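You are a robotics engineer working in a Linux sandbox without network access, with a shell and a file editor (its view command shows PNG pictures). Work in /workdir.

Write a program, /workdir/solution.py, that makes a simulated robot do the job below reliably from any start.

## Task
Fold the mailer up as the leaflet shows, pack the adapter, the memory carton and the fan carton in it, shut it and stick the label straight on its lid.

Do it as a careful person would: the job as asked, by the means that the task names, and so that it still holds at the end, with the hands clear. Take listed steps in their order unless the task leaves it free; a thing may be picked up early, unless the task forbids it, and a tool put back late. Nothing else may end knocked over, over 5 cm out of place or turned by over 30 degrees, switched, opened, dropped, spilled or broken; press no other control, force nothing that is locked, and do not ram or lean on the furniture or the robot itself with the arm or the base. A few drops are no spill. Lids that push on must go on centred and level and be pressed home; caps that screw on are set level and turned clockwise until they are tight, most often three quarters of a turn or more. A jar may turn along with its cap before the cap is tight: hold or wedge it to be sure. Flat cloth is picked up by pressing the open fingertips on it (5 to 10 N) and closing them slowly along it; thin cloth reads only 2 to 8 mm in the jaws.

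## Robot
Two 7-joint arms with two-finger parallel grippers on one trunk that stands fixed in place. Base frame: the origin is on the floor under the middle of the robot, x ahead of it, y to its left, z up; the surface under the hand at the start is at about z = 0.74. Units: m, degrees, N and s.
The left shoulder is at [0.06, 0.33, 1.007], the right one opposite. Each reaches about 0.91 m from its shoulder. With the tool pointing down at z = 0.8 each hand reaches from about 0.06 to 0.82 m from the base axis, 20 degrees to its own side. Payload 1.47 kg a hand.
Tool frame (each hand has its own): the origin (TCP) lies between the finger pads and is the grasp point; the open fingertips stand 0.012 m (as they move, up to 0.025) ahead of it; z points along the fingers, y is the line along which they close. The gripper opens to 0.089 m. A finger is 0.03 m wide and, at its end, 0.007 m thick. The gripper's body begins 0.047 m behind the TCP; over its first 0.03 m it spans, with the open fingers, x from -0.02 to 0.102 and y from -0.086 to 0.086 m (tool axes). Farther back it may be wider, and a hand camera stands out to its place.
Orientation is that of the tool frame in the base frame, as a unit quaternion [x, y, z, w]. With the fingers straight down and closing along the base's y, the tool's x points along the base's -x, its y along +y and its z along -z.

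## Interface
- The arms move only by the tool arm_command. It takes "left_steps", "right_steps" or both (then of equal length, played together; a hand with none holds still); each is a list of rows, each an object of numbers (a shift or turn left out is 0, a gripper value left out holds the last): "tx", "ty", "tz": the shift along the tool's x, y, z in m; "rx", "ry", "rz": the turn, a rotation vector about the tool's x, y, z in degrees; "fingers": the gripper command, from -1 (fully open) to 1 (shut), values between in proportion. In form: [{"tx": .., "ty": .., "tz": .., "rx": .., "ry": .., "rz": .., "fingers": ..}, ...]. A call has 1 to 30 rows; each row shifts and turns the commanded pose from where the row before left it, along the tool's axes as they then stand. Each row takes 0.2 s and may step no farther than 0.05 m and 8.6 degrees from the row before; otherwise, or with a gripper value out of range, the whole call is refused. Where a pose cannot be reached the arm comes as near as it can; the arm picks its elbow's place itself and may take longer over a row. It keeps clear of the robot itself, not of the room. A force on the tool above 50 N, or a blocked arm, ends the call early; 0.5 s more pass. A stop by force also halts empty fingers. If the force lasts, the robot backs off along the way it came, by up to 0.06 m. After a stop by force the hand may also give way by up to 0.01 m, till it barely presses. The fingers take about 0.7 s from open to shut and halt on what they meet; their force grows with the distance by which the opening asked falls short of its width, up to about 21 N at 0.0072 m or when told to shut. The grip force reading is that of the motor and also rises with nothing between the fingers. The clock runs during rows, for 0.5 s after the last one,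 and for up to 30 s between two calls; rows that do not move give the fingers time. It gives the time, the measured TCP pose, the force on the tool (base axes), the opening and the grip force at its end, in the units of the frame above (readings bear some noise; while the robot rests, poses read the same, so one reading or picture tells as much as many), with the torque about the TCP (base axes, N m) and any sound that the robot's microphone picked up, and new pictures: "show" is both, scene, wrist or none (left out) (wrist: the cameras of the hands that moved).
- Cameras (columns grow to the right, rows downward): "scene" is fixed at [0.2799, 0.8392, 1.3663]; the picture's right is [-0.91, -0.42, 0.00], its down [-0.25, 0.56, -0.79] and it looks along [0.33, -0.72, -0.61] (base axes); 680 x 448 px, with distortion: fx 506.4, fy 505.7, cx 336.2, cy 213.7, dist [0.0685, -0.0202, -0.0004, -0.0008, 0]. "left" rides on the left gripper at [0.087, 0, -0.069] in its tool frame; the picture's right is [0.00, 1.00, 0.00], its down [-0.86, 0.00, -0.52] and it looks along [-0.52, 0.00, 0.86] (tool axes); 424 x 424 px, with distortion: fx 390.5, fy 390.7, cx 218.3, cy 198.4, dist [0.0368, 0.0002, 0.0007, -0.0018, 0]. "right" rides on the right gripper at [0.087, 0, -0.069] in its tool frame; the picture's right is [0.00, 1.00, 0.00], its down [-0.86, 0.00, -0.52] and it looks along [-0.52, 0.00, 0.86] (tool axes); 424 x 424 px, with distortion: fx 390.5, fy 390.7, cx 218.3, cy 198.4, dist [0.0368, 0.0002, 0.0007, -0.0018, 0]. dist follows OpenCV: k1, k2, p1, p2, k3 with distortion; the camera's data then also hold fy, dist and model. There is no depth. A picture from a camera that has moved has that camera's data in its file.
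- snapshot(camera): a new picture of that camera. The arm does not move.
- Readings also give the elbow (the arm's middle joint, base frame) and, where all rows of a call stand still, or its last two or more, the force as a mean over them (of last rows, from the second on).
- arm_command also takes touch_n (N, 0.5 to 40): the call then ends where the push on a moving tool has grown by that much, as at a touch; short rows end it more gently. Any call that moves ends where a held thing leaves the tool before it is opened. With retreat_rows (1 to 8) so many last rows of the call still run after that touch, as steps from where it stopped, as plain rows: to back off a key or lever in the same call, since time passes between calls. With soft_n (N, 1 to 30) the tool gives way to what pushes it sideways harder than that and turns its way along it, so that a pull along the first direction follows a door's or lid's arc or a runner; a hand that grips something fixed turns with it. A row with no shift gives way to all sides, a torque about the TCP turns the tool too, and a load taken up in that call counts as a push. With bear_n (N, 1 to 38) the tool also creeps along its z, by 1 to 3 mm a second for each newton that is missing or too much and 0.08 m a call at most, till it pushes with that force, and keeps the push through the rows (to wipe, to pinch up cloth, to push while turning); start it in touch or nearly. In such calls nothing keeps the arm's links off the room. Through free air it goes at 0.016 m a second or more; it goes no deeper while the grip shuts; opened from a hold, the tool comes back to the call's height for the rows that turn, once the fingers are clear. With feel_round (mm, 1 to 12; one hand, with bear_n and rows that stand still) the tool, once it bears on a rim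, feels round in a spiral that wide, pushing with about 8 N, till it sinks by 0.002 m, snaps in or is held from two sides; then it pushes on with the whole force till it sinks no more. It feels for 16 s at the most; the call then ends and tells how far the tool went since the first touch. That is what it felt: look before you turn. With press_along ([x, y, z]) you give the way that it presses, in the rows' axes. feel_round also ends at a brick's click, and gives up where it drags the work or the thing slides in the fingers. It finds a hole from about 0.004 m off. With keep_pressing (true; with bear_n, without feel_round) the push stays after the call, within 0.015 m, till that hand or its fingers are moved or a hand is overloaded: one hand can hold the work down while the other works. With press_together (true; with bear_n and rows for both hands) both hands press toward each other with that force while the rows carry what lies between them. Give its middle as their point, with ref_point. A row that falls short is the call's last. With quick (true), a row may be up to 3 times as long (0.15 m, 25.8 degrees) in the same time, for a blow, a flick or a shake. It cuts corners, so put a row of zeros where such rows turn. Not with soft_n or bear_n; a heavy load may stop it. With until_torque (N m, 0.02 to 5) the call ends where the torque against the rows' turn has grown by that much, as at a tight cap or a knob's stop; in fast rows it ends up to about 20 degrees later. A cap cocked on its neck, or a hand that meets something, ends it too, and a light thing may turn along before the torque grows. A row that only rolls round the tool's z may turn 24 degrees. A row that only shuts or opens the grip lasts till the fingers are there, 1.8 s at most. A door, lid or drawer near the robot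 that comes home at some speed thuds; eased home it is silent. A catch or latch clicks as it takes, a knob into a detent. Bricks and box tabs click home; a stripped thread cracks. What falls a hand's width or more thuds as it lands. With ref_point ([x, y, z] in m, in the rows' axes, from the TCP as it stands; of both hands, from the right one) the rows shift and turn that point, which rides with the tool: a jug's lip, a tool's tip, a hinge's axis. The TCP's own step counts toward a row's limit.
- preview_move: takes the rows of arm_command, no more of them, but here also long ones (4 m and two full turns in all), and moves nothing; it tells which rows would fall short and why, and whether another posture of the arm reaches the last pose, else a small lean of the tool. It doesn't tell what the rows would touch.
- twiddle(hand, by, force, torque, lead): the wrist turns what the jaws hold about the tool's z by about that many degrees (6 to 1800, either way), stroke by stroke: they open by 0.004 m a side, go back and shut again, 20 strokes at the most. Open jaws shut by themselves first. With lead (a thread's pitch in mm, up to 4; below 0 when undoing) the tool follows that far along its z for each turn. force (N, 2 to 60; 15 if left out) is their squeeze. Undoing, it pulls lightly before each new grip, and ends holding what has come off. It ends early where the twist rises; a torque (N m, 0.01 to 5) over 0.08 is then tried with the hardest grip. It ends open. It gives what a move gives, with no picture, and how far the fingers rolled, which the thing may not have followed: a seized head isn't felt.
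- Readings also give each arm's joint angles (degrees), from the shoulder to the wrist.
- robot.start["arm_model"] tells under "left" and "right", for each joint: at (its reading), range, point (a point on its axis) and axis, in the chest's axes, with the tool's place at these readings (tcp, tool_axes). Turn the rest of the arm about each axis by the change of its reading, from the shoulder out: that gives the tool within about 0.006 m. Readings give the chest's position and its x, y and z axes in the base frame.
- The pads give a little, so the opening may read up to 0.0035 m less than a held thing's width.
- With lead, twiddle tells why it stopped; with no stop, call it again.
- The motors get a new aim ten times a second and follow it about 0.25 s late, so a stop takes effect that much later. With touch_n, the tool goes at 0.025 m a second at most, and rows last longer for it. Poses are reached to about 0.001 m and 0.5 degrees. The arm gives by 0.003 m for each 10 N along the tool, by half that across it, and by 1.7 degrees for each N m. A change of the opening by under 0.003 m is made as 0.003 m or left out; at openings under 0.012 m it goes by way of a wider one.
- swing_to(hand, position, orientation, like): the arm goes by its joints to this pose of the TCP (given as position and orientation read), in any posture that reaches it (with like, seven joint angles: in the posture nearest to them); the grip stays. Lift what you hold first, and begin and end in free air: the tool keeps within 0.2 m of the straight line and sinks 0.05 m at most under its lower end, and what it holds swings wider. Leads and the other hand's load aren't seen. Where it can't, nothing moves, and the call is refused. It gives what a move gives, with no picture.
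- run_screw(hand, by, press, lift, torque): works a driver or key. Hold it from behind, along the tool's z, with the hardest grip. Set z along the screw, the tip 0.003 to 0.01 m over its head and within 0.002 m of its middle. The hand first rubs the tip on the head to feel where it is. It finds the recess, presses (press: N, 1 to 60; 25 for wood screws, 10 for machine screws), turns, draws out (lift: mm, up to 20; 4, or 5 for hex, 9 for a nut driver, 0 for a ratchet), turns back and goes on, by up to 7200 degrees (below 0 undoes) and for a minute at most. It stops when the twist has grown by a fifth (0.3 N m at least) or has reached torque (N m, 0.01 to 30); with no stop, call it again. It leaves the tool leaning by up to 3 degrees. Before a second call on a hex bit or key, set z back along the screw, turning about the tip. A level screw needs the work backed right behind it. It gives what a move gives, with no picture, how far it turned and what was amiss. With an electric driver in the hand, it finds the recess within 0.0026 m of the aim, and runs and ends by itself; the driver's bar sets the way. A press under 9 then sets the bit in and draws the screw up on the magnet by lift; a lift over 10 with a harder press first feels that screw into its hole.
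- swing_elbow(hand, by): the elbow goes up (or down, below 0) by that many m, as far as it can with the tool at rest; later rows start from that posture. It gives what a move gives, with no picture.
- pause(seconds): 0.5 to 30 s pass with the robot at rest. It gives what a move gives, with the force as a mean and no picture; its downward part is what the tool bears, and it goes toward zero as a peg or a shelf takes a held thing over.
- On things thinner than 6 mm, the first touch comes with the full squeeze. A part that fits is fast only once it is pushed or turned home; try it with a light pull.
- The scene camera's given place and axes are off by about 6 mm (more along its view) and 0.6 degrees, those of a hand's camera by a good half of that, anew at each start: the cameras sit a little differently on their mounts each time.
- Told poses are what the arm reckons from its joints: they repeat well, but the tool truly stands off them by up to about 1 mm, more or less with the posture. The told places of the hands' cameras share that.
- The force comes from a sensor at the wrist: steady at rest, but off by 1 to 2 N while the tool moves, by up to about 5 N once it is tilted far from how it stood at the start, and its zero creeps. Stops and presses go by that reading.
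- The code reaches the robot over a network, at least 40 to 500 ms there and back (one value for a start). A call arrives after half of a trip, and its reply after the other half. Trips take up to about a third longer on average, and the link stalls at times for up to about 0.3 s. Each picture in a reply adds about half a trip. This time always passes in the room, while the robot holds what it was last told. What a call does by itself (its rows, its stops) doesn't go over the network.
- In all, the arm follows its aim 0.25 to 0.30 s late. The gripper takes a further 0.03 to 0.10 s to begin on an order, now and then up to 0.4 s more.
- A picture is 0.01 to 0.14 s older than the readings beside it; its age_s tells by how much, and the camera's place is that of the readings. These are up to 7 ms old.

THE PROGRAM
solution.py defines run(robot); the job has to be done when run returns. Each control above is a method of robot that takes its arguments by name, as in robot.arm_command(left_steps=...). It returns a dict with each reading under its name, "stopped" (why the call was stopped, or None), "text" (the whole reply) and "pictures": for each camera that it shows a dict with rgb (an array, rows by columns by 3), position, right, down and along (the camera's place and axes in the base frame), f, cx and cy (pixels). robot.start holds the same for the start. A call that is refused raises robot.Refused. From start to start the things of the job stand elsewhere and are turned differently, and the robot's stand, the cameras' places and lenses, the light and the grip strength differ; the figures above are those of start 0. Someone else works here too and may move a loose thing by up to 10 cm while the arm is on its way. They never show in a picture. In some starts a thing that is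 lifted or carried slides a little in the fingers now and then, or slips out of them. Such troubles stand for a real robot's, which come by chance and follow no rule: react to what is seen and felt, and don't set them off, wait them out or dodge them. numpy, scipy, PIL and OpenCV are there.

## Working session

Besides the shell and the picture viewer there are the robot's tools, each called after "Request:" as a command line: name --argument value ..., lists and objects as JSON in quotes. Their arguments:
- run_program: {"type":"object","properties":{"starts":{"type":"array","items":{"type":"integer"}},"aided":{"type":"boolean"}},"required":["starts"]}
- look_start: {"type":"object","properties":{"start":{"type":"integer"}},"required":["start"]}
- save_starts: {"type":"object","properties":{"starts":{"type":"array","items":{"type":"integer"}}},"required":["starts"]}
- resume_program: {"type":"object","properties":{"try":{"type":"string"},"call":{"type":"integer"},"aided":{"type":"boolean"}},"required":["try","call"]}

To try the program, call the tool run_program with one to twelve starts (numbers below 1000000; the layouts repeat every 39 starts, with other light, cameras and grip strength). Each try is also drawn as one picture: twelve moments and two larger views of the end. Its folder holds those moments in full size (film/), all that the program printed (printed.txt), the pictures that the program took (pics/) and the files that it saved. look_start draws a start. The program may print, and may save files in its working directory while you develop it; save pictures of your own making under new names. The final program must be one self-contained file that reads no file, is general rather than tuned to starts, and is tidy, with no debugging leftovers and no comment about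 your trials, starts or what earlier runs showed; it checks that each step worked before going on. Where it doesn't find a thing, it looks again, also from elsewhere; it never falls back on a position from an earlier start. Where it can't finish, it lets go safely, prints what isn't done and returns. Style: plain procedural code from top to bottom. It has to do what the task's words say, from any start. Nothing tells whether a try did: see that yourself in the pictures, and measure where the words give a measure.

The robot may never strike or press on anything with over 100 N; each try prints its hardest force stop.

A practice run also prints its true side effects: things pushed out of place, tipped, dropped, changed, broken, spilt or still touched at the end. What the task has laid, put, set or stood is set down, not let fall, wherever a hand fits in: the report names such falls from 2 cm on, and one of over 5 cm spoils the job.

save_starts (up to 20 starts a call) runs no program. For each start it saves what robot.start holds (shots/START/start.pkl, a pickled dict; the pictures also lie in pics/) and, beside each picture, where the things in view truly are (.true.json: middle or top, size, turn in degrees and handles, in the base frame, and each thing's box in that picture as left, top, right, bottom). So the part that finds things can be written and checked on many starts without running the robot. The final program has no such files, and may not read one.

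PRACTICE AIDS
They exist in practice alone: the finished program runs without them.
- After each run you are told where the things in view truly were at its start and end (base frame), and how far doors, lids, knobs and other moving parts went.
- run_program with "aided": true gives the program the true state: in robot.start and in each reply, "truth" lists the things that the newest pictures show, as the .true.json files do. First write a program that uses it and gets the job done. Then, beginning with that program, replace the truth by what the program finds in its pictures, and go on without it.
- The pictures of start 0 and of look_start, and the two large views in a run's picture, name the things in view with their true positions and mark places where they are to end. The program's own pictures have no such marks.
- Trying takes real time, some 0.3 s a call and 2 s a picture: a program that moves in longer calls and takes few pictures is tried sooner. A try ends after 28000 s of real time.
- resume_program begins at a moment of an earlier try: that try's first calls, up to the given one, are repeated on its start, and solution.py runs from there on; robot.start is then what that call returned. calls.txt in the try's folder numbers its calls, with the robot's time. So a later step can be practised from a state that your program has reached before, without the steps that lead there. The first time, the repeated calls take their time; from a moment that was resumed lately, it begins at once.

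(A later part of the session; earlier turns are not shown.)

View /workdir/runs/117_start223/film.png

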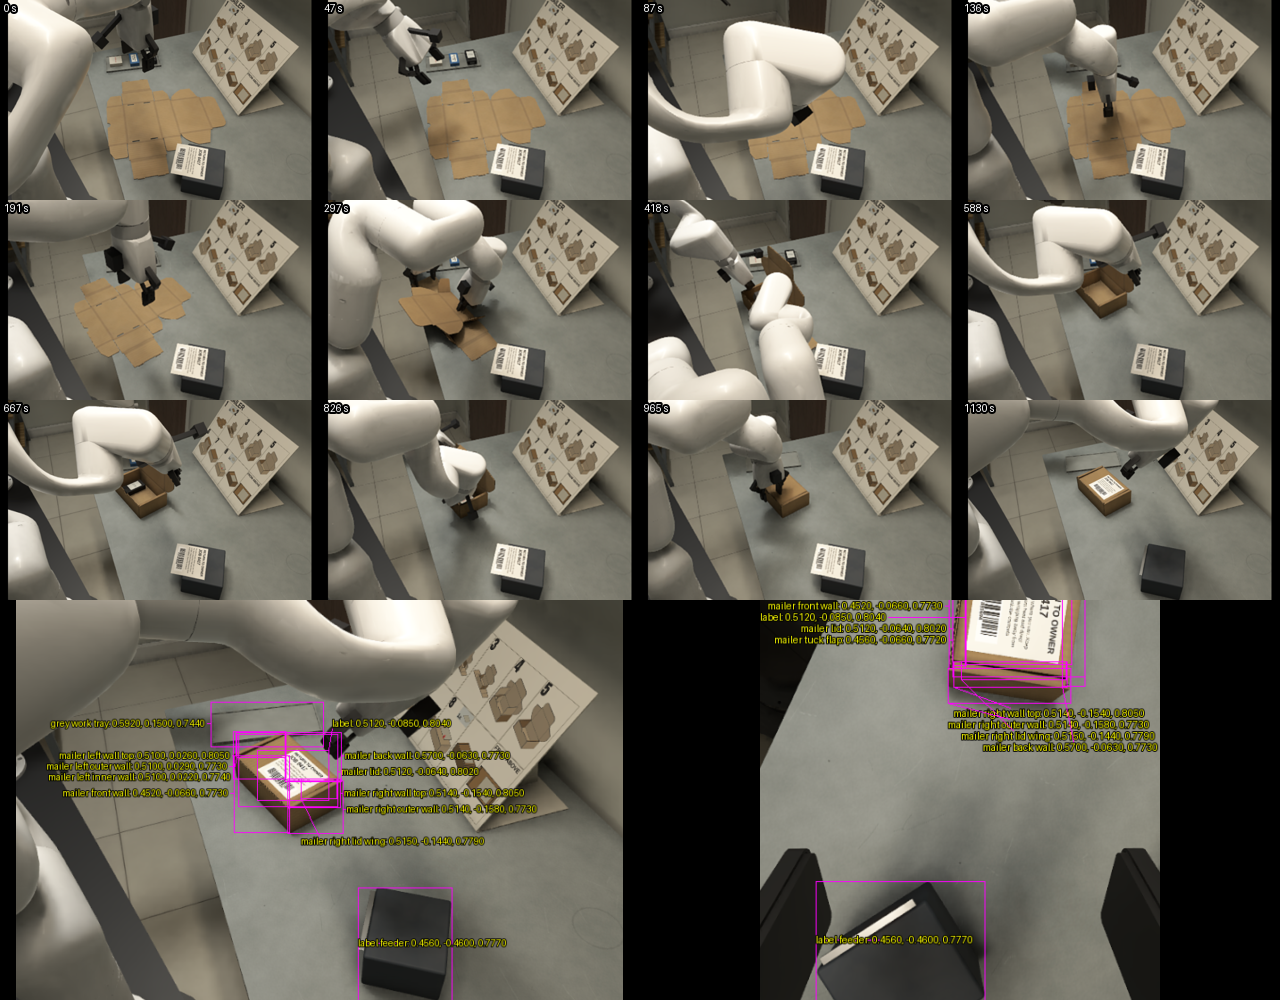

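```bash
cd /workdir && cp -r src src_bak7 && ./final && cp solution.py final_118.py && sed -n 385,860p solution.py
```

```text
unused {'run', '_'} undefined set()
1607 lines; long: [] blank []
    for _ in range(4 if level else 1):
        down = (-Z @ aim(s)[1]).tolist()
        command(s, [{'rx': 2 * twist}] + [{}] * 5, bear_n=push, keep_pressing=True, press_along=down)
        state['aim'][s] = measured(s)
        twist = float(reading(s, 'torque') @ state['aim'][s][1][:, 0])
    if state['reply']['stopped']:
        raise Trouble('the card gave way under the fingers')


# ---------------------------------------------------------------- The shapes of the mailer and the things

# The blank, panel by panel: the panel it hangs on, the way it extends from its crease, its outline.
PANELS = {
    'base': (None, Y, rectangle(-93.2, 93.2, -59, 59)),
    'front': ('base', -Y, rectangle(-90, 90, -121.5, -59)),
    'back': ('base', Y, rectangle(-90, 90, 59, 121.8)),
    'lid': ('back', Y, rectangle(-82, 82, 121.8, 236.5)),
    'flap': ('lid', Y, [(78, 236.5), (78, 277), (72, 289), (60, 295), (-60, 295), (-72, 289), (-78, 277),
                        (-78, 236.5)]),
}
SIDE_PANELS = (
    ('front ear', 'front', [(90, -62), (146, -62), (146, -104), (121, -118), (90, -118)]),
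    ('back ear', 'back', [(90, 62), (146, 62), (146, 104), (121, 118), (90, 118)]),
    ('wing', 'lid', [(82, 125), (102, 131), (118, 143), (130, 158), (136.5, 178), (136.5, 212), (82, 230)]),
    ('outer', 'base', rectangle(93.2, 156.3, -60.5, 60.5)),
    ('top', 'outer', rectangle(156.3, 163.1, -58, 58)),
    ('inner', 'top', rectangle(163.1, 226.8, -57, 57)),
)
PANELS.update({(name, s): (parent if parent in PANELS else (parent, s), s * X, [(s * x, y) for x, y in outline])
               for s in HAND for name, parent, outline in SIDE_PANELS})
RIMS = {name: at_heights(along_outline(outline, 7), 0, 3) for name, (_, _, outline) in PANELS.items()}

ITEMS = {'adapter': (88, 44, 24), 'memory carton': (78, 40, 17), 'fan carton': (54, 54, 18)}
FLOOR, TRAY_HEIGHT, FEEDER_HEIGHT = 3, 6, 75    # how far the box's floor, the tray and the label lie above the bench

# How the things look from above: rectangles, each with the channel that steps at its border and by how much.
LOOKS = {
    'adapter': [('light', 0.6, rectangle(-29.8, 21, -16.4, 16.4)),
                ('light', -0.35, rectangle(-43.5, 43.5, -21.5, 21.5))],
    'memory carton': [('light', 0.4, rectangle(-28.4, 28.4, -12.4, 12.4)), ('warm', -0.3, rectangle(-39, 39, -20, 20))],
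    'fan carton': [('light', 0.2, rectangle(-27, 27, -27, 27)), ('red', 0.05, rectangle(-20, 20, -3, 3))],
    'label': [('light', 0.4, rectangle(-51, 51, -46, 46)), ('light', -0.4, rectangle(-59, 59, 46, 96))],
    'stuck label': [('warm', -0.3, rectangle(-51, 51, -46, 46))],
}
UNPRINTED = {'adapter': ('light', -0.35), 'memory carton': ('warm', -0.3), 'fan carton': ('light', 0.2)}


def folded(angles):
    """Points round the edges of each panel when the creases stand at these angles."""
    poses = {None: (np.zeros(3), np.eye(3))}
    for name, (parent, outward, _) in PANELS.items():
        crease = (RIMS[name] @ outward).min() * outward + 1.5 * Z
        Q = rot(np.cross(outward, Z), angles.get(name, 0))
        poses[name] = placed(poses[parent], crease - Q @ crease), poses[parent][1] @ Q
    return [placed(poses[name], RIMS[name]) for name in PANELS]


def faces(name):
    """The faces of a thing that may be up, the likeliest first: one that has been lifted may have tumbled."""
    if name not in state['lifted']:
        return ['top']
    return sorted(('top', 'bottom', 'side'), key=lambda face: face != state['face'][name])


def size(name):
    """Length, width and height of an item as it lies."""
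    long, wide, high = ITEMS[name]
    return vec(long, high, wide) if state['face'][name] == 'side' else vec(long, wide, high)


def top_outline(name):
    x, y, _ = size(name) / 2
    return rectangle(-x, x, -y, y)


def looks(name):
    return LOOKS[name] if state['face'][name] == 'top' else [(*UNPRINTED[name], top_outline(name))]


def hand_parts(s):
    """Corner points of a gripper's body and camera, then of its fingers, in the base frame."""
    gap, end = width(s) / 2, -shortening(width(s))
    parts = [at_heights(rectangle(-28, 28, -62, 62), -72, -200), at_heights(rectangle(-55, 105, -25, 25), -92, -146)]
    for side in (1, -1):
        pad = at_heights(rectangle(-17, 17, side * gap, side * (gap + 14)), end + 1, end - 41)
        knuckle = at_heights(rectangle(-20, 20, side * gap, side * (gap + 50)), end - 61)
        parts += [pad, np.vstack([pad[4:], knuckle])]
    return [placed(measured(s), part) for part in parts]


# ---------------------------------------------------------------- Reading pictures

BROWN, BLUE = 0.29, -0.25   # how much warmer than the grey bench card and the memory carton look, at the least
MATCH = 0.8                 # the score from which a thing counts as found


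def project(pic, points, mount=None):
    """Columns and rows at which points of the base frame show in a picture."""
    mount = state['mount'][pic['hand']] if mount is None else mount
    seen = ((points - pic['eye']) @ pic['axes'] - mount[:3]) @ cv2.Rodrigues(np.radians(mount[3:]))[0]
    depth = np.maximum(seen[..., 2], 10)
    x, y = np.clip(seen[..., 0] / depth, -3, 3), np.clip(seen[..., 1] / depth, -3, 3)
    k1, k2, p1, p2, _ = pic['dist']
    r = np.minimum(x * x + y * y, 1)
    gain = 1 + k1 * r + k2 * r * r + 2 * p1 * y + 2 * p2 * x
    return np.stack([pic['f'] * (x * gain + p2 * r) + pic['cx'], pic['fy'] * (y * gain + p1 * r) + pic['cy']], -1)


def sample(image, pixels, order=1):
    return map_coordinates(image, [pixels[..., 1], pixels[..., 0]], order=order)


def silhouette(pic, parts):
    mask = np.zeros(pic['rgb'].shape[:2], np.uint8)
    for points in parts:
        cv2.fillConvexPoly(mask, cv2.convexHull(np.int32(16 * project(pic, points))), 1, shift=4)
    return mask


def develop(s, pic, hidden):
    """Adds to a picture its colour channels and the mask of the pixels that the hidden parts leave clear."""
    logs = np.log(cv2.GaussianBlur(np.float32(pic['rgb']), (0, 0), 0.7) + 4)
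    pic.update(light=logs.mean(2), warm=logs[..., 0] - logs[..., 2], red=logs[..., 0] - logs[..., 1], hand=s,
               eye=1000 * np.array(pic['position']), axes=np.stack([pic['right'], pic['down'], pic['along']], 1))
    pic['clear'] = np.float32(1 - cv2.dilate(silhouette(pic, hidden), np.ones((25, 25))))
    return pic


def tint(pic):
    return pic['warm'] - state['grey'][pic['hand']]


def card_mask(pic):
    mask = cv2.medianBlur(np.uint8(tint(pic) > BROWN), 3)
    return cv2.medianBlur(cv2.morphologyEx(mask, cv2.MORPH_CLOSE, np.ones((3, 3))), 3)


def near_card(pic):
    return cv2.dilate(card_mask(pic), np.ones((9, 9)))


def signed_distance(mask):
    inside, outside = (cv2.distanceTransform(m, cv2.DIST_L2, 5) for m in (mask, 1 - mask))
    return np.where(mask, 0.5 - np.minimum(inside, 99), np.minimum(outside, 99) - 0.5)


def on_outline(pic, parts):
    """Which points of these parts show in a picture as the border of their silhouette."""
    pixels = project(pic, np.vstack(parts))
    outline = signed_distance(cv2.morphologyEx(silhouette(pic, parts), cv2.MORPH_CLOSE, np.ones((5, 5))))
    return ((sample(outline, pixels) > -1.2) & (sample(pic['clear'], pixels) > 0.99)
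            & (pixels.min(1) > 4) & (pixels.max(1) < len(outline) - 5))


def search_mailer(pics, angles, guess, reach, turn, step):
    """The pose near a guess at which the mailer best covers the brown in the pictures."""
    points = np.vstack(folded(angles))[::9]
    xs, ys = (span(-far - step, far, step) for far in reach)
    offsets = np.array([(x, y, 0) for x in xs for y in ys])
    evidence = [cv2.GaussianBlur(pic['clear'] * (near_card(pic) - 0.8), (0, 0), 3) for pic in pics]
    best = (-np.inf, guess)
    for yaw in yaw_of(guess[1]) + span(-turn - step / 2.5, turn, step / 2.5):
        moved = placed((guess[0], rot(Z, yaw)), points) + offsets[:, None]
        scores = sum(sample(image, project(pic, moved), 0).sum(1) for pic, image in zip(pics, evidence))
        if scores.max() > best[0]:
            best = scores.max(), (guess[0] + offsets[scores.argmax()], rot(Z, yaw))
    return best[1]


def fit_mailer(pics, angles, pose, free=(), calibrate=False):
    """Fits the mailer's outline to the pictures. Returns its pose, its angles and the share of the outline that fits.

    The unknowns are x, y, yaw, the blur of the outline, the free creases and, with calibrate, the cameras' mounts.
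    """
    fields = [signed_distance(card_mask(pic)) for pic in pics]
    first = np.r_[pose[0][:2], yaw_of(pose[1]), 0, [angles.get(name, 0) for name in free], np.zeros(12 * calibrate)]
    spread = np.r_[200, 200, 60, 0.1, [25] * len(free), [2, 2, 3, 0.25, 0.25, 0.25] * 2 * calibrate]

    def parts(v):
        return [placed(pose_at(*v[:3]), rim) for rim in folded({**angles, **dict(zip(free, v[4:]))})]

    def mounts(v):
        return {LEFT: v[-12:-6], RIGHT: v[-6:]} if calibrate else state['mount']

    def misses(v, chosen):
        points = np.vstack(parts(v))
        return np.concatenate([sample(field, project(pic, points[k], mounts(v)[pic['hand']])) + v[3]
                               for pic, field, k in zip(pics, fields, chosen)])

    v, nudges = first.copy(), np.diag(np.minimum(spread / 2, 0.6))
    for tolerance in (20, 20, 12, 8, 5, 3, 2, 2, 1.5, 1.5):
        state['mount'], shape = mounts(v), parts(v)
        chosen = [on_outline(pic, shape) for pic in pics]
        miss = misses(v, chosen)
        if len(miss) < 30:
            return pose, angles, 0
        J = np.stack([(misses(v + d, chosen) - misses(v - d, chosen)) / (2 * d.sum()) for d in nudges], 1)
        weighted = J.T * 0.25 / (1 + (miss / tolerance) ** 2)
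        v = v - np.linalg.solve(weighted @ J + np.diag(spread ** -2.0), weighted @ miss + (v - first) / spread ** 2)
    return pose_at(*v[:3]), {**angles, **dict(zip(free, v[4:]))}, np.mean(abs(miss) < 3)


def fit_creases(pics, angles, pose, free):
    """Like fit_mailer, but also hunts down, one by one, the creases that stand far from their supposed angles."""
    evidence = [pic['clear'] * (card_mask(pic) - 0.5) for pic in pics]

    def cover(change):
        shape = [placed(pose, rim) for rim in folded({**angles, **change})]
        return sum((image * silhouette(pic, shape)).sum() for pic, image in zip(pics, evidence))

    for _ in range(8):
        pose, angles, share = found = fit_mailer(pics, angles, pose, free)
        change = max(({name: angle} for name in list(PANELS)[1:]
                      for angle in [*range(-45, 111, 11), *(angles.get(name, 0) + vec(-5, 5))]), key=cover)
        if cover(change) < cover({}) + (150 if share > 0.9 else 30):
            break
        angles, free = {**angles, **change}, list({**dict.fromkeys(free), **change})
    return found


def find_edge(pics):
    """The pose of the bench's near edge (y points inward), where its grey gives way to the floor, and its score."""
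    depths, across = np.arange(200.0, 600, 3), np.arange(-600.0, 600, 15)
    grid = np.array([[(x, y, 0) for x in across] for y in depths])
    maps = [(pic, np.clip(cv2.blur(tint(pic), (5, 5)), 0, 0.2), pic['clear'] * (1 - near_card(pic))) for pic in pics]
    best = (-np.inf, None)
    for yaw in np.arange(-135.0, -45):
        pose, scores = pose_at(0, 0, yaw), 0
        for pic, warm, usable in maps:
            near, far = (project(pic, placed(pose, grid + by * Y)) for by in (-6, 6))
            steps = sample(warm, near, 0) - sample(warm, far, 0)
            scores += (steps * sample(usable, near, 0) * sample(usable, far, 0)).sum(1)
        if scores.max() > best[0]:
            best = scores.max(), (placed(pose, depths[scores.argmax()] * Y), pose[1])
    return best[1], best[0]


def probes(outline, gap):
    """Points just inside and just outside each side of a rectangle."""
    ends = at_heights(outline, 0)
    sides = np.roll(ends, -1, 0) - ends
    points = ends[:, None] + sides[:, None] * np.linspace(0.1, 0.9, 7)[:, None]
    inward = np.array([np.cross(Z, unit(side)) for side in sides])[:, None]
    return np.stack([points + gap * inward, points - gap * inward])


def search_thing(name, pic, near, reach):
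    """The score and the pose of the best match for a thing within reach of a point at the height of its top."""
    cell, border = 2.5, 50
    count = int(reach / cell)
    cells = 2 * count + 1
    steps = np.arange(-count - border, count + border + 1) * cell
    pixels = project(pic, near + np.stack(np.meshgrid(steps, steps, 0, indexing='ij'), -1)[:, :, 0])
    clear = sample(pic['clear'], pixels) > 0.99
    maps = {channel: np.where(clear, sample(pic[channel], pixels), np.nan) for channel, _, _ in looks(name)}
    best = (-np.inf, None)
    for yaw in range(0, 360, 6):
        R, matches = rot(Z, yaw), []
        for channel, step, outline in looks(name):
            for side in np.rint(probes(outline, 3) @ R.T / cell + border).astype(int).swapaxes(0, 1):
                inside, outside = (sum(maps[channel][i:i + cells, j:j + cells] for i, j, _ in half) for half in side)
                matches.append(np.clip(np.nan_to_num(inside - outside) / (7 * step), -1, 1))
        scores = np.mean(matches, 0)
        i, j = np.unravel_index(scores.argmax(), scores.shape)
        if scores[i, j] > best[0]:
            best = scores[i, j], (near + cell * vec(i - count, j - count, 0), R)
    return best


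def colour_fits(name, pic, pose):
    """Whether the ends of an item have its colour: the memory carton's are blue, the others' neither blue nor brown."""
    end = size(name)[0] / 2 - 5
    points = np.array([(x, y, 0) for x in (-end, end) for y in range(-5, 6)])
    warmth = sample(tint(pic), project(pic, placed(pose, points))).mean()
    return warmth < BLUE if name == 'memory carton' else BLUE < warmth < BROWN


def fit_thing(name, pics, pose):
    """Refines a thing's pose, with two pictures its height too. Returns its score in the last picture and the pose."""
    def pose_of(v):
        return pose_at(*np.r_[v, pose[0][2]][:4])

    def matches(v, look, gap, average=np.mean):
        channel, step, outline = look
        points = placed(pose_of(v), probes(outline, gap))
        return average([np.subtract(*sample(pic[channel], project(pic, points))) for pic in pics], 2) / step

    def cost(v, gaps):
        return -sum(np.arcsinh(2 * matches(v, looks(name)[0], gap)).sum() for gap in gaps)

    v = np.r_[pose[0][:2], yaw_of(pose[1]), pose[0][2]][:3 + (len(pics) > 1)]
    for gaps in ((2, 4), (0.7, 1.5)):
        options = {'initial_simplex': v + 2 * np.eye(len(v) + 1, len(v), -1), 'xatol': 0.05, 'fatol': 0.01}
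        v = minimize(cost, v, args=(gaps,), method='Nelder-Mead', options=options).x
    if name in ITEMS and not colour_fits(name, pics[-1], pose_of(v)):
        return 0, pose_of(v)
    if len(looks(name)) == 1:  # a single rectangle has to show all round
        return min(1, matches(v, *looks(name), 3, np.median)[-1].min()), pose_of(v)
    sides = np.sort(np.hstack([matches(v, look, 3)[-1] for look in looks(name)]))
    return np.clip(sides[1:], -1, 1).mean(), pose_of(v)  # one side may be lost in shadow


def unclaimed(pic, name):
    """Blanks the things other than this one out of a picture."""
    core = at_heights(rectangle(-30, 30, -15, 15), 0)
    others = [pose for other, pose in state['things'].items() if other != name]
    others += [to_base(*pose) for pose in state['packed'].values()]
    return {**pic, 'clear': pic['clear'] * (1 - silhouette(pic, [placed(pose, core) for pose in others]))}


# ---------------------------------------------------------------- Looking

EYE, EYE_TILT = vec(87, 0, -69 - TIP), 31.2

# Where things are looked for: ahead of the mailer and out to their side of it.
SEARCH_SPOTS = ((110, 310), (260, 290), (-30, 340), (130, 470), (60, 170))


def gaze(eye, target, top):
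    """The hand pose that puts its camera at eye, looking at target, with the picture's top toward top."""
    R = ori(target - eye, top) @ rot(Y, EYE_TILT)
    return eye - R @ EYE, R


def picture(s):
    pic = state['robot'].snapshot(camera=HAND[s])['pictures'][HAND[s]]
    return develop(s, pic, hand_parts(s)[2:] + hand_parts(-s))


def look(s, eyes, target, turns=(0, -70, 70)):
    """Takes a picture of the target from each of these places, with the easiest of these turns of the camera."""
    def ways_of(s, turn):
        return [[gaze(eye, target, rot(Z, turn) @ radial(s, eyes[0])) for eye in eyes]]

    way, = ways_of(*easiest([(s, turn) for turn in turns], ways_of))
    enter(s, way, OPEN, above(way[0][0]))
    pics = []
    for pose in way:
        go(s, *pose)
        pics.append(picture(s))
    if aim(s)[0][2] < HIGH_UP:
        go(s, above(aim(s)[0]), step=45)
    return pics


def look_aside(s):
    return look(s, [vec(520, -470 * s, 520)], vec(620, -410 * s, 0), [0])


def survey():
    """Finds the flat blank and the bench's edge, and learns how the hand cameras sit on their mounts."""
    state['frame'], state['mount'] = BENCH, {s: np.zeros(6) for s in HAND}
    pics = look_aside(LEFT) + look_aside(RIGHT)
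    for s in HAND:
        pics += look(s, [vec(500, -150 * s, 520)], vec(560, -110 * s, 0), [0])
        warmths = np.concatenate([pic['warm'][pic['clear'] > 0] for pic in pics if pic['hand'] == s])
        state['grey'][s] = np.percentile(warmths, 20)
    pose = search_mailer(pics, {}, pose_at(520, 0, -90), (220, 440), 64, 20)
    middle = to_work(*pose)[0]
    for s in HAND:
        look_aside(-s)
        for turn in (-75, 75):
            pics += look(s, [middle - 60 * radial(s, middle) + 380 * Z], middle - 10 * X, [turn])
    pose, _, share = fit_mailer(pics, {}, pose, calibrate=True)
    state['edge'], score = find_edge(pics)
    if share < 0.7 or score < 2:
        raise Trouble('the flat mailer was not found')
    state['frame'] = pose
    park(RIGHT)


def locate(*free, hands=(LEFT, RIGHT)):
    """Finds the mailer anew, with the angles of these creases. A wing's angle shows only from above."""
    for eye in (vec(290, -10, 430), vec(210, -90, 520)):
        pose, angles, pics = state['frame'], state['angles'], []
        for s in hands:
            overhead = [vec(80 * s, -110, 430)] if ('wing', s) in free or len(hands) < 2 else []
            pics += look(s, overhead + [drawn_in(s, eye * [s, 1, 1], 510)], vec(0, 25, 55), [0])
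        if fit_mailer(pics, angles, pose, free)[2] < 0.7:
            pose = search_mailer(pics, angles, pose, (130, 130), 48, 10)
        pose, angles, share = fit_creases(pics, angles, pose, free)
        if share > MATCH:
            state['frame'], state['angles'] = pose, angles
            return
    raise Trouble('the mailer was not found')


def check_creases(least):
    """Finds the mailer anew and checks that these creases stand at these angles or more."""
    locate(*least)
    if any(state['angles'][name] < angle for name, angle in least.items()):
        raise Trouble('the card has sprung back')


def confirm(s, **angles):
    """Checks through the camera of an idle hand that the mailer has not moved; these creases may have turned."""
    pic = picture(s)
    pose, _, share = fit_mailer([pic], {**state['angles'], **angles}, state['frame'], angles)
    t, R = to_work(*pose)
    if share < 0.45 or np.linalg.norm(t) > 7 or abs(yaw_of(R)) > 3.5:
        raise Trouble('the mailer has moved')


def viewpoint(s, spot, share, aside, height):
    """A place over a spot of the base frame, drawn by this share toward where the arm moves most freely."""
    inward = vec(500, -300 * s, spot[2]) - spot
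    return to_work(spot + share * inward + [aside * np.sign(560 - spot[0]), 0, height], np.eye(3))[0]


def may_lie_at(name, pose):
    """Whether a thing can lie here: not under the mailer, and if it has tumbled, not beyond where it was picked up."""
    x, y, _ = to_work(*pose)[0]
    beyond = state['face'][name] != 'top' and y > max(0, to_work(*state['lifted'][name])[0][1]) + 60
    return not beyond and (abs(x) > 90 or abs(y) > 60)


def look_round(s, name, spot):
    """Looks for a thing round a spot at the height of its top and measures it from close by. Gives its pose or None."""
    pic, = look(s, [viewpoint(s, spot, 0.4, 0, 450)], viewpoint(s, spot, 0, 0, 0))
    score, pose = search_thing(name, unclaimed(pic, name), spot, 240)
    if score < 0.55 or not may_lie_at(name, pose):
        return None
    over_the_box = state['angles'] and abs(viewpoint(s, pose[0], 0.25, 0, 0)[0]) <= 240
    high = 400 if over_the_box else 250
    eyes = [viewpoint(s, pose[0], 0.25, 130, high), viewpoint(s, pose[0], 0.25, 0, high + 10)]
    pics = look(s, eyes, to_work(*pose)[0])
    score, pose = fit_thing(name, pics, search_thing(name, pics[1], pose[0], 20)[1])
    return pose if score > MATCH and -12 < pose[0][2] - spot[2] < 6 else None


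def is_inside(pose):
    return (abs(to_work(*pose)[0]) < (70, 45, 60)).all()


def look_inside(name):
    """Looks for an item in the box, on its floor or on another item. Returns whether it is there."""
    pics = look(LEFT, [vec(-70, -25, 410), vec(30, -25, 410)], vec(0, -20, 0))
    top = state['frame'][0] + (FLOOR + size(name)[2]) * Z
    guesses = [search_thing(name, unclaimed(pics[1], name), top + raised * Z, 70)[1] for raised in (0, 20)]
    score, pose = max((fit_thing(name, pics, guess) for guess in guesses), key=lambda fit: fit[0])
    found = score > MATCH and is_inside(pose) and pose[0][2] > top[2] - 10
    if found:
        state['things'][name] = pose
    return found


def find_thing(name):
    """Looks for a thing where it was last seen, then round about. Returns the pose of its top."""
    s = RIGHT if name == 'label' else LEFT
    spots = [state['frame'][0] + [x, -s * y, 0] for x, y in SEARCH_SPOTS]
    if name in state['things']:
        spots.insert(0, state['things'].pop(name)[0])
    for face in faces(name):
        state['face'][name] = face
        if name in state['lifted'] and look_inside(name):
            return state['things'][name]
        top = BENCH[0][2] + (FEEDER_HEIGHT if name == 'label' else TRAY_HEIGHT + size(name)[2])
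        for x, y, _ in spots:
            pose = look_round(s, name, vec(x, y, top))
            if pose:
                state['things'][name] = pose
                return pose
    raise Trouble(f'the {name} was not found')


# ---------------------------------------------------------------- Holding and moving the mailer

FRONT, BACK, LID = vec(0, -59, 1.5), vec(0, 59, 1.5), vec(0, 59, 64.3)  # points on the creases of these panels
FEEDER, TRAY = rectangle(-59, 59, -46, 96), rectangle(-56, 56, -48, 48)  # round the label and round each item

# The room that card and hands need at each stage, as boxes: left, right, front, back and height above the bench.
ROOM_FLAT = [(-235, 235, -60, 60, 0), (-150, 150, -120, 230, 0), (-80, 80, 0, 295, 0)]
ROOM_SWEEP = [(0, 200, 180, 280, 50)]
ROOM_SIDE = {
    LEFT: [(-235, 230, -60, 60, 0), (-165, 150, -90, 125, 0), (0, 240, -75, 100, 35), (-140, 140, 0, 210, 60)],
    RIGHT: [(-110, 245, -60, 60, 0), (0, 285, -110, 155, 35), (0, 200, 0, 195, 50), (0, 385, -100, 15, 45)],
```

```bash
cd /workdir && cat src/c_fold.py | grep -v '#D$'
```

```text
# ---------------------------------------------------------------- Holding and moving the mailer

FRONT, BACK, LID = vec(0, -59, 1.5), vec(0, 59, 1.5), vec(0, 59, 64.3)  # points on the creases of these panels
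FEEDER, TRAY = rectangle(-59, 59, -46, 96), rectangle(-56, 56, -48, 48)  # round the label and round each item

# The room that card and hands need at each stage, as boxes: left, right, front, back and height above the bench.
ROOM_FLAT = [(-235, 235, -60, 60, 0), (-150, 150, -120, 230, 0), (-80, 80, 0, 295, 0)]
ROOM_SWEEP = [(0, 200, 180, 280, 50)]
ROOM_SIDE = {
    LEFT: [(-235, 230, -60, 60, 0), (-165, 150, -90, 125, 0), (0, 240, -75, 100, 35), (-140, 140, 0, 210, 60)],
    RIGHT: [(-110, 245, -60, 60, 0), (0, 285, -110, 155, 35), (0, 200, 0, 195, 50), (0, 385, -100, 15, 45)],
}
ROOM_BOX = [(-130, 150, -100, 90, 0)]


def fore(angle):
    """Direction of a panel that is hinged at its back and raised by this angle."""
    return vec(0, -cos(angle), sin(angle))


def aft(angle):
    """Direction of a panel that is hinged at its front and raised by this angle."""
    return vec(0, cos(angle), sin(angle))


def ahead(angle):
    """Direction of a panel that has tipped forward from upright by this angle."""
    return fore(90 - angle)


def crowding(poses, room):
    """For each pose of the mailer, a cost that grows as the tray or the feeder comes into this room round it."""
    rims = np.vstack([placed(pose, at_heights(along_outline(FEEDER if name == 'label' else TRAY, 25), 0))
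                      for name, pose in state['things'].items()])
    room, costs = np.array(room), []
    low_enough = room[:, 4] < rims[:, 2:] - BENCH[0][2]
    for origin, axes in poses:
        points = ((rims - origin) @ axes)[:, None, :2]
        overlap = np.minimum(points - room[:, [0, 2]], room[:, [1, 3]] - points).min(2)[low_enough].max()
        costs.append(max(0, (overlap + 20) / 5) ** 2)
    return costs


def choose_station(best, room, depths=range(90, 200, 10)):
    """A pose for the mailer left of the feeder, near the best place and with this room, so deep in from the edge."""
    edge = state['edge']
    feeder = (state['things']['label'][0] - edge[0]) @ edge[1][:, 0]
    poses = [(placed(edge, vec(feeder - gap, depth + abs(turn) * (depth > 85), 0)), edge[1] @ rot(Z, turn))
             for gap in range(70, 600, 10) for depth in depths for turn in range(-21, 22, 3)]
    off = (np.array([(*origin[:2], yaw_of(axes)) for origin, axes in poses]) - (*best, -90)) / (50, 130, 7)
    return poses[np.argmin(crowding(poses, room) + (off ** 2).sum(1))]


def pin(s, t, R, opening, push):
    """Holds the mailer down at t with the fingertips."""
    t = t + R[:, 2] * shortening(opening)
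    enter(s, [(t - 70 * R[:, 2], R), (t, R)], opening)
    confirm(-s)
    press(s, t, push, level=opening > 50)


def pinch(s):
    if not 1.5 < grip(s, 0) < 6:
        raise Trouble('the fingers missed the card')


def front_ways(s, height, first):
    def at(angle):
        return 43 * s * X + FRONT + height * fore(angle), ori(-fore(angle) - 0.55 * s * X, s * X)

    t, R = at(first)
    return [(hover(s), R)], [(t - 70 * R[:, 2], R), (t, R)], [at(a) for a in span(first, 90, 4)]


def hold_front(s, height):
    """Pinches the front wall this far from its crease and stands it upright."""
    choices = [(s, height, min(90, state['angles']['front'] + more)) for more in (4, 9, 14)]
    _, down, up = front_ways(*easiest(choices, front_ways, 1.5))
    enter(s, down + up, 44)
    confirm(-s)
    path(s, down)
    pinch(s)
    path(s, up)


def carry(s, goal):
    """Slides the mailer, which this hand holds, to a new place; the other hand keeps its distance."""
    (t, R), idle = aim(s), aim(-s)
    go(s, t + 2 * Z)
    state['frame'] = goal
    if s * aim(-s)[0][0] > s * idle[0][0]:
        go(-s, *idle)
    path(s, [(t + 2 * Z, R), (t, R)], step=12, turn=3)
    go(-s, *idle)


def let_go(s, opening=30):
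    grip(s, opening)
    withdraw(s)
    park(s)


# ---------------------------------------------------------------- The front and back walls

def drag_blank():
    """Slides the flat blank under two fingertips till its front wall overhangs the bench's edge."""
    goal = choose_station((430, 0), ROOM_FLAT, range(55, 74, 6))
    for _ in range(6):
        locate()
        t, R = to_work(*goal)
        if abs(t[0]) < 15 and -14 < t[1] < 6 and abs(yaw_of(R)) < 5:
            return
        s = RIGHT if state['frame'][0][1] < 0 else LEFT
        pin(s, vec(0, 20, 3), ori(-Z, Y), 86, 10)
        if s * t[0] < -40:
            go(-s, aim(-s)[0] + t[0] * X, step=45)
        held, turn = aim(s), 1.1 * yaw_of(R) + np.clip(yaw_of(R), -2, 2)
        halfway = t / 2 + np.clip(6 * abs(turn) - np.linalg.norm(t), 0, 50) * Y  # it turns only while it slides
        moves = [(halfway, rot(Z, turn / 2)), (t + 8 * unit(t - halfway), rot(Z, turn))]
        path(s, [(placed(move, held[0]), move[1] @ held[1]) for move in moves], step=10, turn=2.5, bear_n=10)
        state['aim'][s], state['frame'] = measured(s), goal
        withdraw(s)
        park(s)
    raise Trouble('the blank does not slide to the edge')


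def crease_ways(s, lean, goal):
    """Ways to lift the front wall from below, tip the base over, fold the front wall and slide to the goal."""
    side = 45 * s * X

    def tool(angle):
        return ori(-fore(angle) + lean * s * X, -s * X)

    def under(angle):
        edge = side + BACK + 180.5 * fore(angle)
        return edge - fore(55) * (12 + angle / 3 + shortening(50)) + 25 * fore(145), tool(55)

    def pinched(base, wall):
        return side + BACK + 118 * fore(base) + 30 * fore(wall), tool(wall)

    lift = [shifted(under(-0.5), by) for by in ([0, -20, 120], [0, -20, 0], 0)]
    lift += [under(a) for a in span(0, 46, 3)] + [pinched(55, 55)]
    over = [pinched(a, a) for a in span(55, 95, 5)]
    fold = [pinched(a, max(a, 70)) for a in span(95, 0, 5)]
    fold += [pinched(0, a) for a in np.r_[span(70, 130, 5), span(130, 69, 7)]]
    t, R = to_work(placed(goal, fold[-1][0]), goal[1] @ fold[-1][1])
    return lift, over, fold, [(t, R), (t - 70 * R[:, 2], R)]


def crease_walls():
    """Lifts the base by the overhanging front wall to crease the back wall, then folds the front wall."""
    if state['angles'].get('front', 0) > 45:
        return
    drag_blank()
    goal = choose_station((490, 0), ROOM_SIDE[LEFT], range(90, 150, 10))
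    s, lean, _ = easiest([(s, lean, goal) for lean in (0, 0.25) for s in HAND], crease_ways, 0.3)
    lift, over, fold, inward = crease_ways(s, lean, goal)
    pin(-s, vec(-20 * s, 90, 8), ori(vec(0.75 * s, -0.27, -1), Y), 0, 25)
    enter(s, lift + over + fold + inward, 50)
    path(s, lift, step=20)
    pinch(s)
    path(s, over)
    withdraw(-s, 220)
    park(-s)
    path(s, fold)
    carry(s, goal)
    let_go(s, 40)
    state['angles'].update(front=66, back=36)
    check_creases({'front': 45, 'back': 20})


def pressing_back(s, angle, far=54):
    """The pose that presses on the outside of the back wall or the lid, this far from the base."""
    near = np.interp(far, [54, 180], [0, 20]) - np.interp(angle, [125, 150], [0, 22])
    R = leaning(s, np.interp(far, [54, 180], [12, 45]), near, Y)
    return 30 * s * X + BACK + far * aft(angle) + 1.5 * aft(angle - 90) + 16 * R[:, 0], R


def overbend_ways(s):
    """Ways to sweep the lid up from below and to slide down it to the back wall."""
    def lifting(angle):
        return 60 * s * X + BACK + 206 * aft(angle), leaning(s, 50, 35, aft(35))

    first = state['angles']['back'] - 18
    sweep = [shifted(lifting(first), by) for by in ([90 * s, 0, 130], [50 * s, 0, 25], 0)]
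    sweep += [lifting(a) for a in span(first, 116, 4)]
    return sweep, [pressing_back(s, 124, far) for far in span(190, 54, 10)]


def overbend_back():
    """Sweeps the lid forward from behind, then presses the back wall well over, so that it stays upright."""
    cramped = {LEFT: 0, RIGHT: crowding([state['frame']], ROOM_SWEEP)[0]}
    s = min(HAND, key=lambda s: posture_for(s, sum(overbend_ways(s), []))[0] + cramped[s])
    sweep, slide = overbend_ways(s)
    pin(-s, vec(-205 * s, 0, 3), ori(-Z, -s * X), 70, 16)
    enter(s, sweep + slide + [pressing_back(s, 170)], 0)
    path(s, sweep)
    path(s, slide)
    for deep in (166, 171, 175):
        path(s, [pressing_back(s, a) for a in (135, 150, deep)], step=6)
        pause(2)
    path(s, [pressing_back(s, a) for a in (150, 135, 120)] + [(vec(60 * s, 85, 75), leaning(s, 40, 0, Y))], step=12)
    go(s, vec(220 * s, 100, 200))
    park(s)
    withdraw(-s)
    park(-s)
    state['angles'].update({'front': 60, 'back': 88, ('back ear', LEFT): -34, ('back ear', RIGHT): -34})
    check_creases({'front': 35, 'back': 88, ('back ear', LEFT): -70, ('back ear', RIGHT): -70})


# ---------------------------------------------------------------- The side walls

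def ear_ways(s, end):
    """Ways to turn an ear in till it is nearly flat to its wall and to let it spring back; end is 1 at the back."""
    def at(angle):
        out = np.interp(angle, [60, 160], [30, 15]) if end > 0 else 20
        near = np.interp(angle, [5, 45, 70], [0, 20, 30]) if end > 0 else 0
        R = leaning(s, out, near, s * X)
        along, n = vec(s * cos(angle), -end * sin(angle), 0), vec(s * sin(angle), end * cos(angle), 0)
        return vec(90 * s, 60 * end, 21) + np.interp(angle, [0, 60], [41, 36]) * along + standoff(n, R) * n, R

    outside = shifted(at(0), [-8 * s, 57, 0] if end > 0 else -14 * Y)
    sweep = [shifted(outside, [30 * s, 0, 170]), outside, at(0)] + [at(a) for a in span(0, 160, 6)]
    return sweep, [at(a) for a in span(160, 70, 10)] + [shifted(at(70), [20 * s, -20 * (end > 0), 110])]


def fold_ears(s):
    """Turns both ears of a side in. On the first side it then pushes the back wall upright again by its lid."""
    places = ((180, 0, 130), (180, 135, 130), (120, 135, 125), (120, 90, 125)) if s == LEFT else ()
    behind = [(vec(s * x, y, z), leaning(s, 25, 10, s * X)) for x, y, z in places]
    enter(s, sum(ear_ways(s, 1) + ear_ways(s, -1), []) + behind, 0)
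    for end, ear in ((1, ('back ear', s)), (-1, ('front ear', s))):
        if state['angles'].get(ear, 0) < 75:
            sweep, back = ear_ways(s, end)
            path(s, sweep[:2])
            if path(s, sweep[2:], touch_n=20):
                raise Trouble('an ear has caught on the fingers')
            pause(3)
            path(s, back[:-1])
            path(s, back[-1:])
            state['angles'][ear] = 90
    if behind:
        path(s, behind)
        go(s, vec(120 * s, 76, 125), step=3)
        go(s, vec(120 * s, 100, 125), step=8)
        go(s, vec(180 * s, 100, 200))
    park(s)


def roll_ways(s, first):
    """Ways to get under a side wall that stands at this angle, to raise it and to roll its inner wall over."""
    def turned(angle):
        return vec(s * cos(angle), 0, sin(angle))

    def raising(angle):
        R, n = leaning(s, np.interp(angle, [50, 90], [48, 35]), 22, Y), turned(max(angle, 40) - 90)
        return vec(93.2 * s, -20, 1.5) + 137 * turned(angle) - 24 * turned(max(angle, 40)) + standoff(n, R) * n, R

    def rolling(angle):
        R, n = leaning(s, np.interp(angle, [0, 60], [35, 0]), 22, Y), turned(angle)
        crease = vec(93.2 * s, -20, 64.6) + 6.8 * turned(90 + angle / 2)
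        point = crease + np.interp(angle, [85, 155], [41, 55]) * turned(90 + angle)
        if angle <= 50:
            return point + standoff(n, R) * n, R, 0
        # From here on one finger leads the inner wall round while the other backs the outer wall.
        leading = point + (1.5 + 16 * abs(n @ R[:, 0]) + 3.25 * abs(n[0])) * n
        opening = (91.5 + np.interp(angle, [90, 130], [14, 0]) - s * leading[0]) * min(1, (angle - 50) / 30)
        return above(leading, 19) + (opening / 2 + 3.25) * s * X + shortening(opening) * R[:, 2], R, opening

    start, R = raising(first)
    beside = vec(243 * s, *start[1:])
    under = [(beside + 130 * Z, R), (beside + 9 * Z, R), (start + 20 * s * X, R), (start, R)]
    return under, [raising(a) for a in span(first, 90, 4)], [rolling(a) for a in span(0, 180, 5)]


def roll_side(s):
    """Raises a side wall, rolls the inner wall over the ears and squeezes its tabs home.

    The other hand holds the mailer, and tips it over its far end so that the fingers get under the wall.
    """
    far_end, first = (227, 31) if s == LEFT else (95, 21)
    held = aim(-s)
    under, up, over = roll_ways(s, first)
    enter(s, under + up + over, 0)
    go(s, *under[1])
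    go(-s, *hinged(held, -far_end * s * X, Y, -13 * s), turn=3)
    path(s, under[2:], step=15)
    go(-s, *held, turn=3)
    if np.linalg.norm(tip(-s) - held[0]) > 4:
        raise Trouble('the side wall has caught on the fingers')
    path(s, up)
    path(s, over, step=5)
    for _ in range(5):
        if 4 < grip(s, 0) < 11:
            break
        grip(s, 22)
    else:
        raise Trouble('the tabs do not go into their slots')
    grip(s, 30)
    go(s, vec(88 * s, -20, 88))
    grip(s, 0)
    go(s, vec(88 * s, -20, 60), touch_n=14)
    park(s)


def fold_side(s):
    """Folds the ears of one side in and locks the side wall over them, while the other hand holds the front wall."""
    hold_front(-s, 33)
    if state['angles'].get(('outer', s), 0) < 78:
        carry(-s, choose_station((490, -50 * s), ROOM_SIDE[s]))
        confirm(s, front=90, back=92)
        fold_ears(s)
        roll_side(s)
        state['angles'].update({name: 90 for name in ('front', 'back', ('outer', s), ('top', s), ('inner', s))}, lid=0)
    if s == RIGHT:
        carry(-s, choose_station((500, 20), ROOM_BOX))
    let_go(-s)
    check_creases({('outer', s): 78, ('top', s): 45, 'lid': -20})
```

```bash
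cd /workdir && cat src/e_lid.py src/f_label.py | grep -v '#D$'; ls *.png tmp*/*.png 2>/dev/null | head -30
```

```text
# ---------------------------------------------------------------- The lid

def bend_flap(s, first):
    """Pinches the end of the tuck flap, which stands at this angle, and rolls it well over."""
    crease = LID + [64 * s, 0, 114.7]
    way = [(crease + 42 * ahead(a), ori(-s * X, -ahead(a))) for a in np.r_[first, span(first, 130, 6)]]
    enter(s, [shifted(way[0], 70 * s * X)] + way, 50)
    go(s, *way[0])
    pinch(s)
    path(s, way)
    pause(3)
    path(s, way[:-11:-1])
    grip(s, 24)
    go(s, aim(s)[0] + 100 * s * X)
    park(s)


def bend_wing(s):
    """Pushes a wing round with one finger and squeezes it toward the lid, which the other finger backs."""
    R = leaning(s, 70, 0, Z)

    def at(angle):
        along, n = vec(s * cos(angle), -sin(angle), 0), vec(s * sin(angle), cos(angle), 0)
        pad = vec(82 * s, 59, 126) + 36 * along + (1.5 + 16 * abs(n @ R[:, 0])) * n
        pad += np.interp(angle, [0, 45, 90], [12.5, 7, 0]) * Y
        opening = max(0, np.interp(angle, [60, 100], [66, 60.5]) - pad[1])
        return pad + opening / 2 * Y + shortening(opening) * R[:, 2], R, opening

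    behind = shifted(at(0), 25 * Y)
    way = [shifted(behind, [70 * s, 0, 50]), behind, at(0)] + [at(a) for a in span(0, 166, 5)]
    enter(s, way, 0)
    path(s, way)
    pause(3)
    path(s, [at(a) for a in span(166, 75, 10)])
    go(s, aim(s)[0] + [70 * s, 0, 30])
    park(s)


def bend_lid(s):
    """Bends a wing of the upright lid inward, and the tuck flap if that is still straight."""
    hold_front(-s, 43)
    if state['angles'].get('flap', 0) < 55:
        bend_flap(s, state['angles'].get('flap', 0))
        state['angles']['flap'] = 74
    bend_wing(s)
    state['angles']['wing', s] = 92
    let_go(-s)
    check_creases({'lid': -20, 'flap': 55, ('wing', s): 75})


def shut_ways(s, camera):
    """Ways to tip the lid forward, to tuck its flap in and to press it down, with the camera outward (1) or inward."""
    leg = 26  # how far from the flap's crease the fingers bear

    def at(lid, tilt, opening):
        R = ori(ahead(180 + tilt), camera * s * X)
        rear = (25 - 5 * camera) * s * X + LID + (114.7 - leg) * ahead(lid) + 1.5 * ahead(lid - 90)
        return rear + opening / 2 * ahead(90 + tilt) + shortening(opening) * R[:, 2], R, opening

    def pinching(lid, flap):
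        return at(lid, lid + flap / 2 - 90, 2 * leg * cos(flap / 2) + 3 * sin(flap / 2) - 1)

    tipping = [shifted(at(0, 0, 88), [0, 12, z]) for z in (90, 10)] + [at(a, 0, 88) for a in span(0, 50, 4)]
    tipping += [at(50, 0, 68)] + [pinching(50, a) for a in span(80, 118, 4)]
    tucking = [pinching(a, np.interp(a, [66, 76], [118, 108])) for a in span(50, 76, 3)]
    pressing = [at(77, 33, 44), at(80, 15, 50)] + [at(a, 0, 56) for a in span(80, 89, 3)]
    return tipping, tucking, pressing


def shut_lid():
    """Straddles the lid's front fold, pinches the flap in behind the front wall and presses the lid home."""
    s, camera = easiest([(s, camera) for s in HAND for camera in (1, -1)], shut_ways)
    tipping, tucking, pressing = shut_ways(s, camera)
    pin(-s, vec(-94 * s, -39, 67), leaning(-s, 22, 0, -s * X), 14, 18)
    enter(s, tipping + tucking + pressing, 88)
    path(s, tipping)
    withdraw(-s, 90)
    park(-s)
    path(s, tucking)
    path(s, pressing, touch_n=20)
    go(s, aim(s)[0] - 10 * Z, touch_n=12)
    pause(2)
    go(s, aim(s)[0] + 50 * Z, step=10)
    park(s)
    state['angles'].update(lid=90, flap=90)
    check_creases({'lid': 76})


# ---------------------------------------------------------------- The label, with the right hand

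LABEL_AT = vec(20, 0, 66)   # where the leaflet shows it


def corner_hold(corner, slant, camera):
    """The pose, from the middle of the flat label, of fingers that hold one of its front corners."""
    t = vec(corner * (38 - slant / 10), -31 - 14 * abs(sin(slant)), 0)
    return t, ori(rot(Z, corner * slant) @ Y, camera * X)


def peel_ways(label, hold):
    """Ways to the hold, to peel the label off from that side and to lift it."""
    def at(angle):
        return hinged(hold, -15 * Y, X, -angle)

    side = np.sign(hold[0][0])
    peeled = hinged(at(3), 17 * side * X, Y, -12 * side)
    ways = ([shifted(at(20), by) for by in ([0, -30, 110], [0, -30, 3], [0, 0, -2])],
            [at(20), at(12), at(3)] + [shifted(peeled, z * Z) for z in (0, 5, 10)],
            [shifted(at(25), 120 * Z)])
    return [[(placed(label, t), label[1] @ R) for t, R in way] for way in ways]


def lay_ways(hold):
    """Ways to set the label's far edge on the lid and lower the rest, and to draw away."""
    R = rot(X, -25) @ hold[1]
    way = [(LABEL_AT + hinged(hold, 45 * Y, X, -a)[0], R) for a in span(60, 9, 4)]
    return [shifted(way[0], 60 * Z)] + way, [shifted(way[-1], by - 40 * R[:, 2]) for by in (5 * Z, vec(110, 0, 150))]


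def choose_hold(label):
    """The hold with which the arm peels and lays the label most easily and keeps clear of the box."""
    def cost(choice):
        hold, outward = corner_hold(*choice), choice[0] * choice[1]
        down, peel, lift = peel_ways(label, hold)
        arm = placed(peel[2], np.array([(55, 0, -110)] + [(0, 0, -z) for z in range(60, 340, 20)]))
        gap = np.linalg.norm(np.maximum(0, abs(arm[:, :2]) - [96, 61]), axis=1).min()
        return (posture_for(RIGHT, down + peel + lift + sum(lay_ways(hold), []))[0]
                + max(outward / 20, -outward / 8) + max(0, (80 - gap) / 8) ** 2)

    choices = [(corner, slant, camera) for corner in (1, -1) for slant in (0, -25, 25, 50) for camera in (1, -1)]
    return corner_hold(*min(choices, key=cost))


def peel_label():
    """Takes the label off its feeder. Returns the hold."""
    label = to_work(*find_thing('label'))
    hold = choose_hold(label)
    down, peel, lift = peel_ways(label, hold)
    enter(RIGHT, down + peel + lift + sum(lay_ways(hold), []), 24, down[0][0] + 60 * Z)
    path(RIGHT, down, step=20)
    grip(RIGHT, 0)
    path(RIGHT, peel[:2], step=3, turn=4)
    for pose in peel[2:]:  # the glue lets go slowly
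        go(RIGHT, *pose, step=3, turn=4)
        pause(1)
    if np.linalg.norm(tip(RIGHT) - aim(RIGHT)[0]) > 3 or width(RIGHT) < EMPTY:
        raise Trouble('the label does not come off its feeder')
    path(RIGHT, lift, laden=True)
    return hold


def dab(s, x, y):
    """Presses on one spot of the label."""
    go(s, LABEL_AT + [x, y, 12], step=15)
    if not go(s, LABEL_AT + [x, y, -14], touch_n=5):
        raise Trouble('the fingers felt no lid under the label')
    go(s, aim(s)[0] + 14 * Z)


def lay_label():
    """Lays the label on the lid; the left hand holds its far edge while the right one draws away from the glue."""
    if state['labelled']:
        return
    go(LEFT, vec(-330, 30, HIGH_UP), step=45)
    lay, away = lay_ways(peel_label())
    try:
        confirm(LEFT)
    except Trouble:
        locate(hands=[LEFT])
    go(RIGHT, *lay[0], step=20, laden=True)
    path(RIGHT, lay, step=8)
    state['labelled'] = True
    t, R = LABEL_AT + 27 * Y, leaning(LEFT, 22, -8, Y)
    enter(LEFT, [(t - 70 * R[:, 2], R), (t, R)], 0, vec(-200, 60, HIGH_UP))
    dab(LEFT, -20, 30)
    dab(LEFT, 30, 30)
    press(LEFT, t, 11)
    go(RIGHT, aim(RIGHT)[0] + [0, 2, 5], opening=12)
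    go(RIGHT, *away[0], step=2)
    withdraw(LEFT)
    park(LEFT)
    go(RIGHT, *away[1])


def smooth_label():
    """Presses the label down all over, and checks that it lies straight and that the lid is still shut."""
    R = leaning(RIGHT, 22, -8, Y)
    enter(RIGHT, [(LABEL_AT - 70 * R[:, 2], R), (LABEL_AT, R)], 0)
    for y in (30, 0, -30):
        for x in (-5, -25, -47, 15, 37):
            dab(RIGHT, x, y)
    park(RIGHT)
    check_creases({'lid': 76})
    pic, = look(RIGHT, [LABEL_AT + [0, -20, 300]], LABEL_AT)
    _, guess = search_thing('stuck label', pic, placed(state['frame'], LABEL_AT), 40)
    score, pose = fit_thing('stuck label', [pic], guess)
    park(RIGHT)
    if score < MATCH or abs((yaw_of(to_work(*pose)[1]) + 90) % 180 - 90) > 5:
        raise Trouble('the label does not lie straight on the lid')
s01_end.png
s01_trouble.png
s02_end.png
s02_trouble.png
s03_end.png
s04_end.png
s04_trouble.png
s05_end.png
s06_end.png
s07_end.png
s08_end.png
s09_end.png
s10_end.png
s11_end.png
s12_end.png
s13_end.png
s13_trouble.png
s14_end.png
s15_end.png
s16_end.png
s17_end.png
s18_end.png
s19_end.png
s20_end.png
s21_end.png
s22_end.png
s23_end.png
s24_end.png
s25_end.png
s26_end.png
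```

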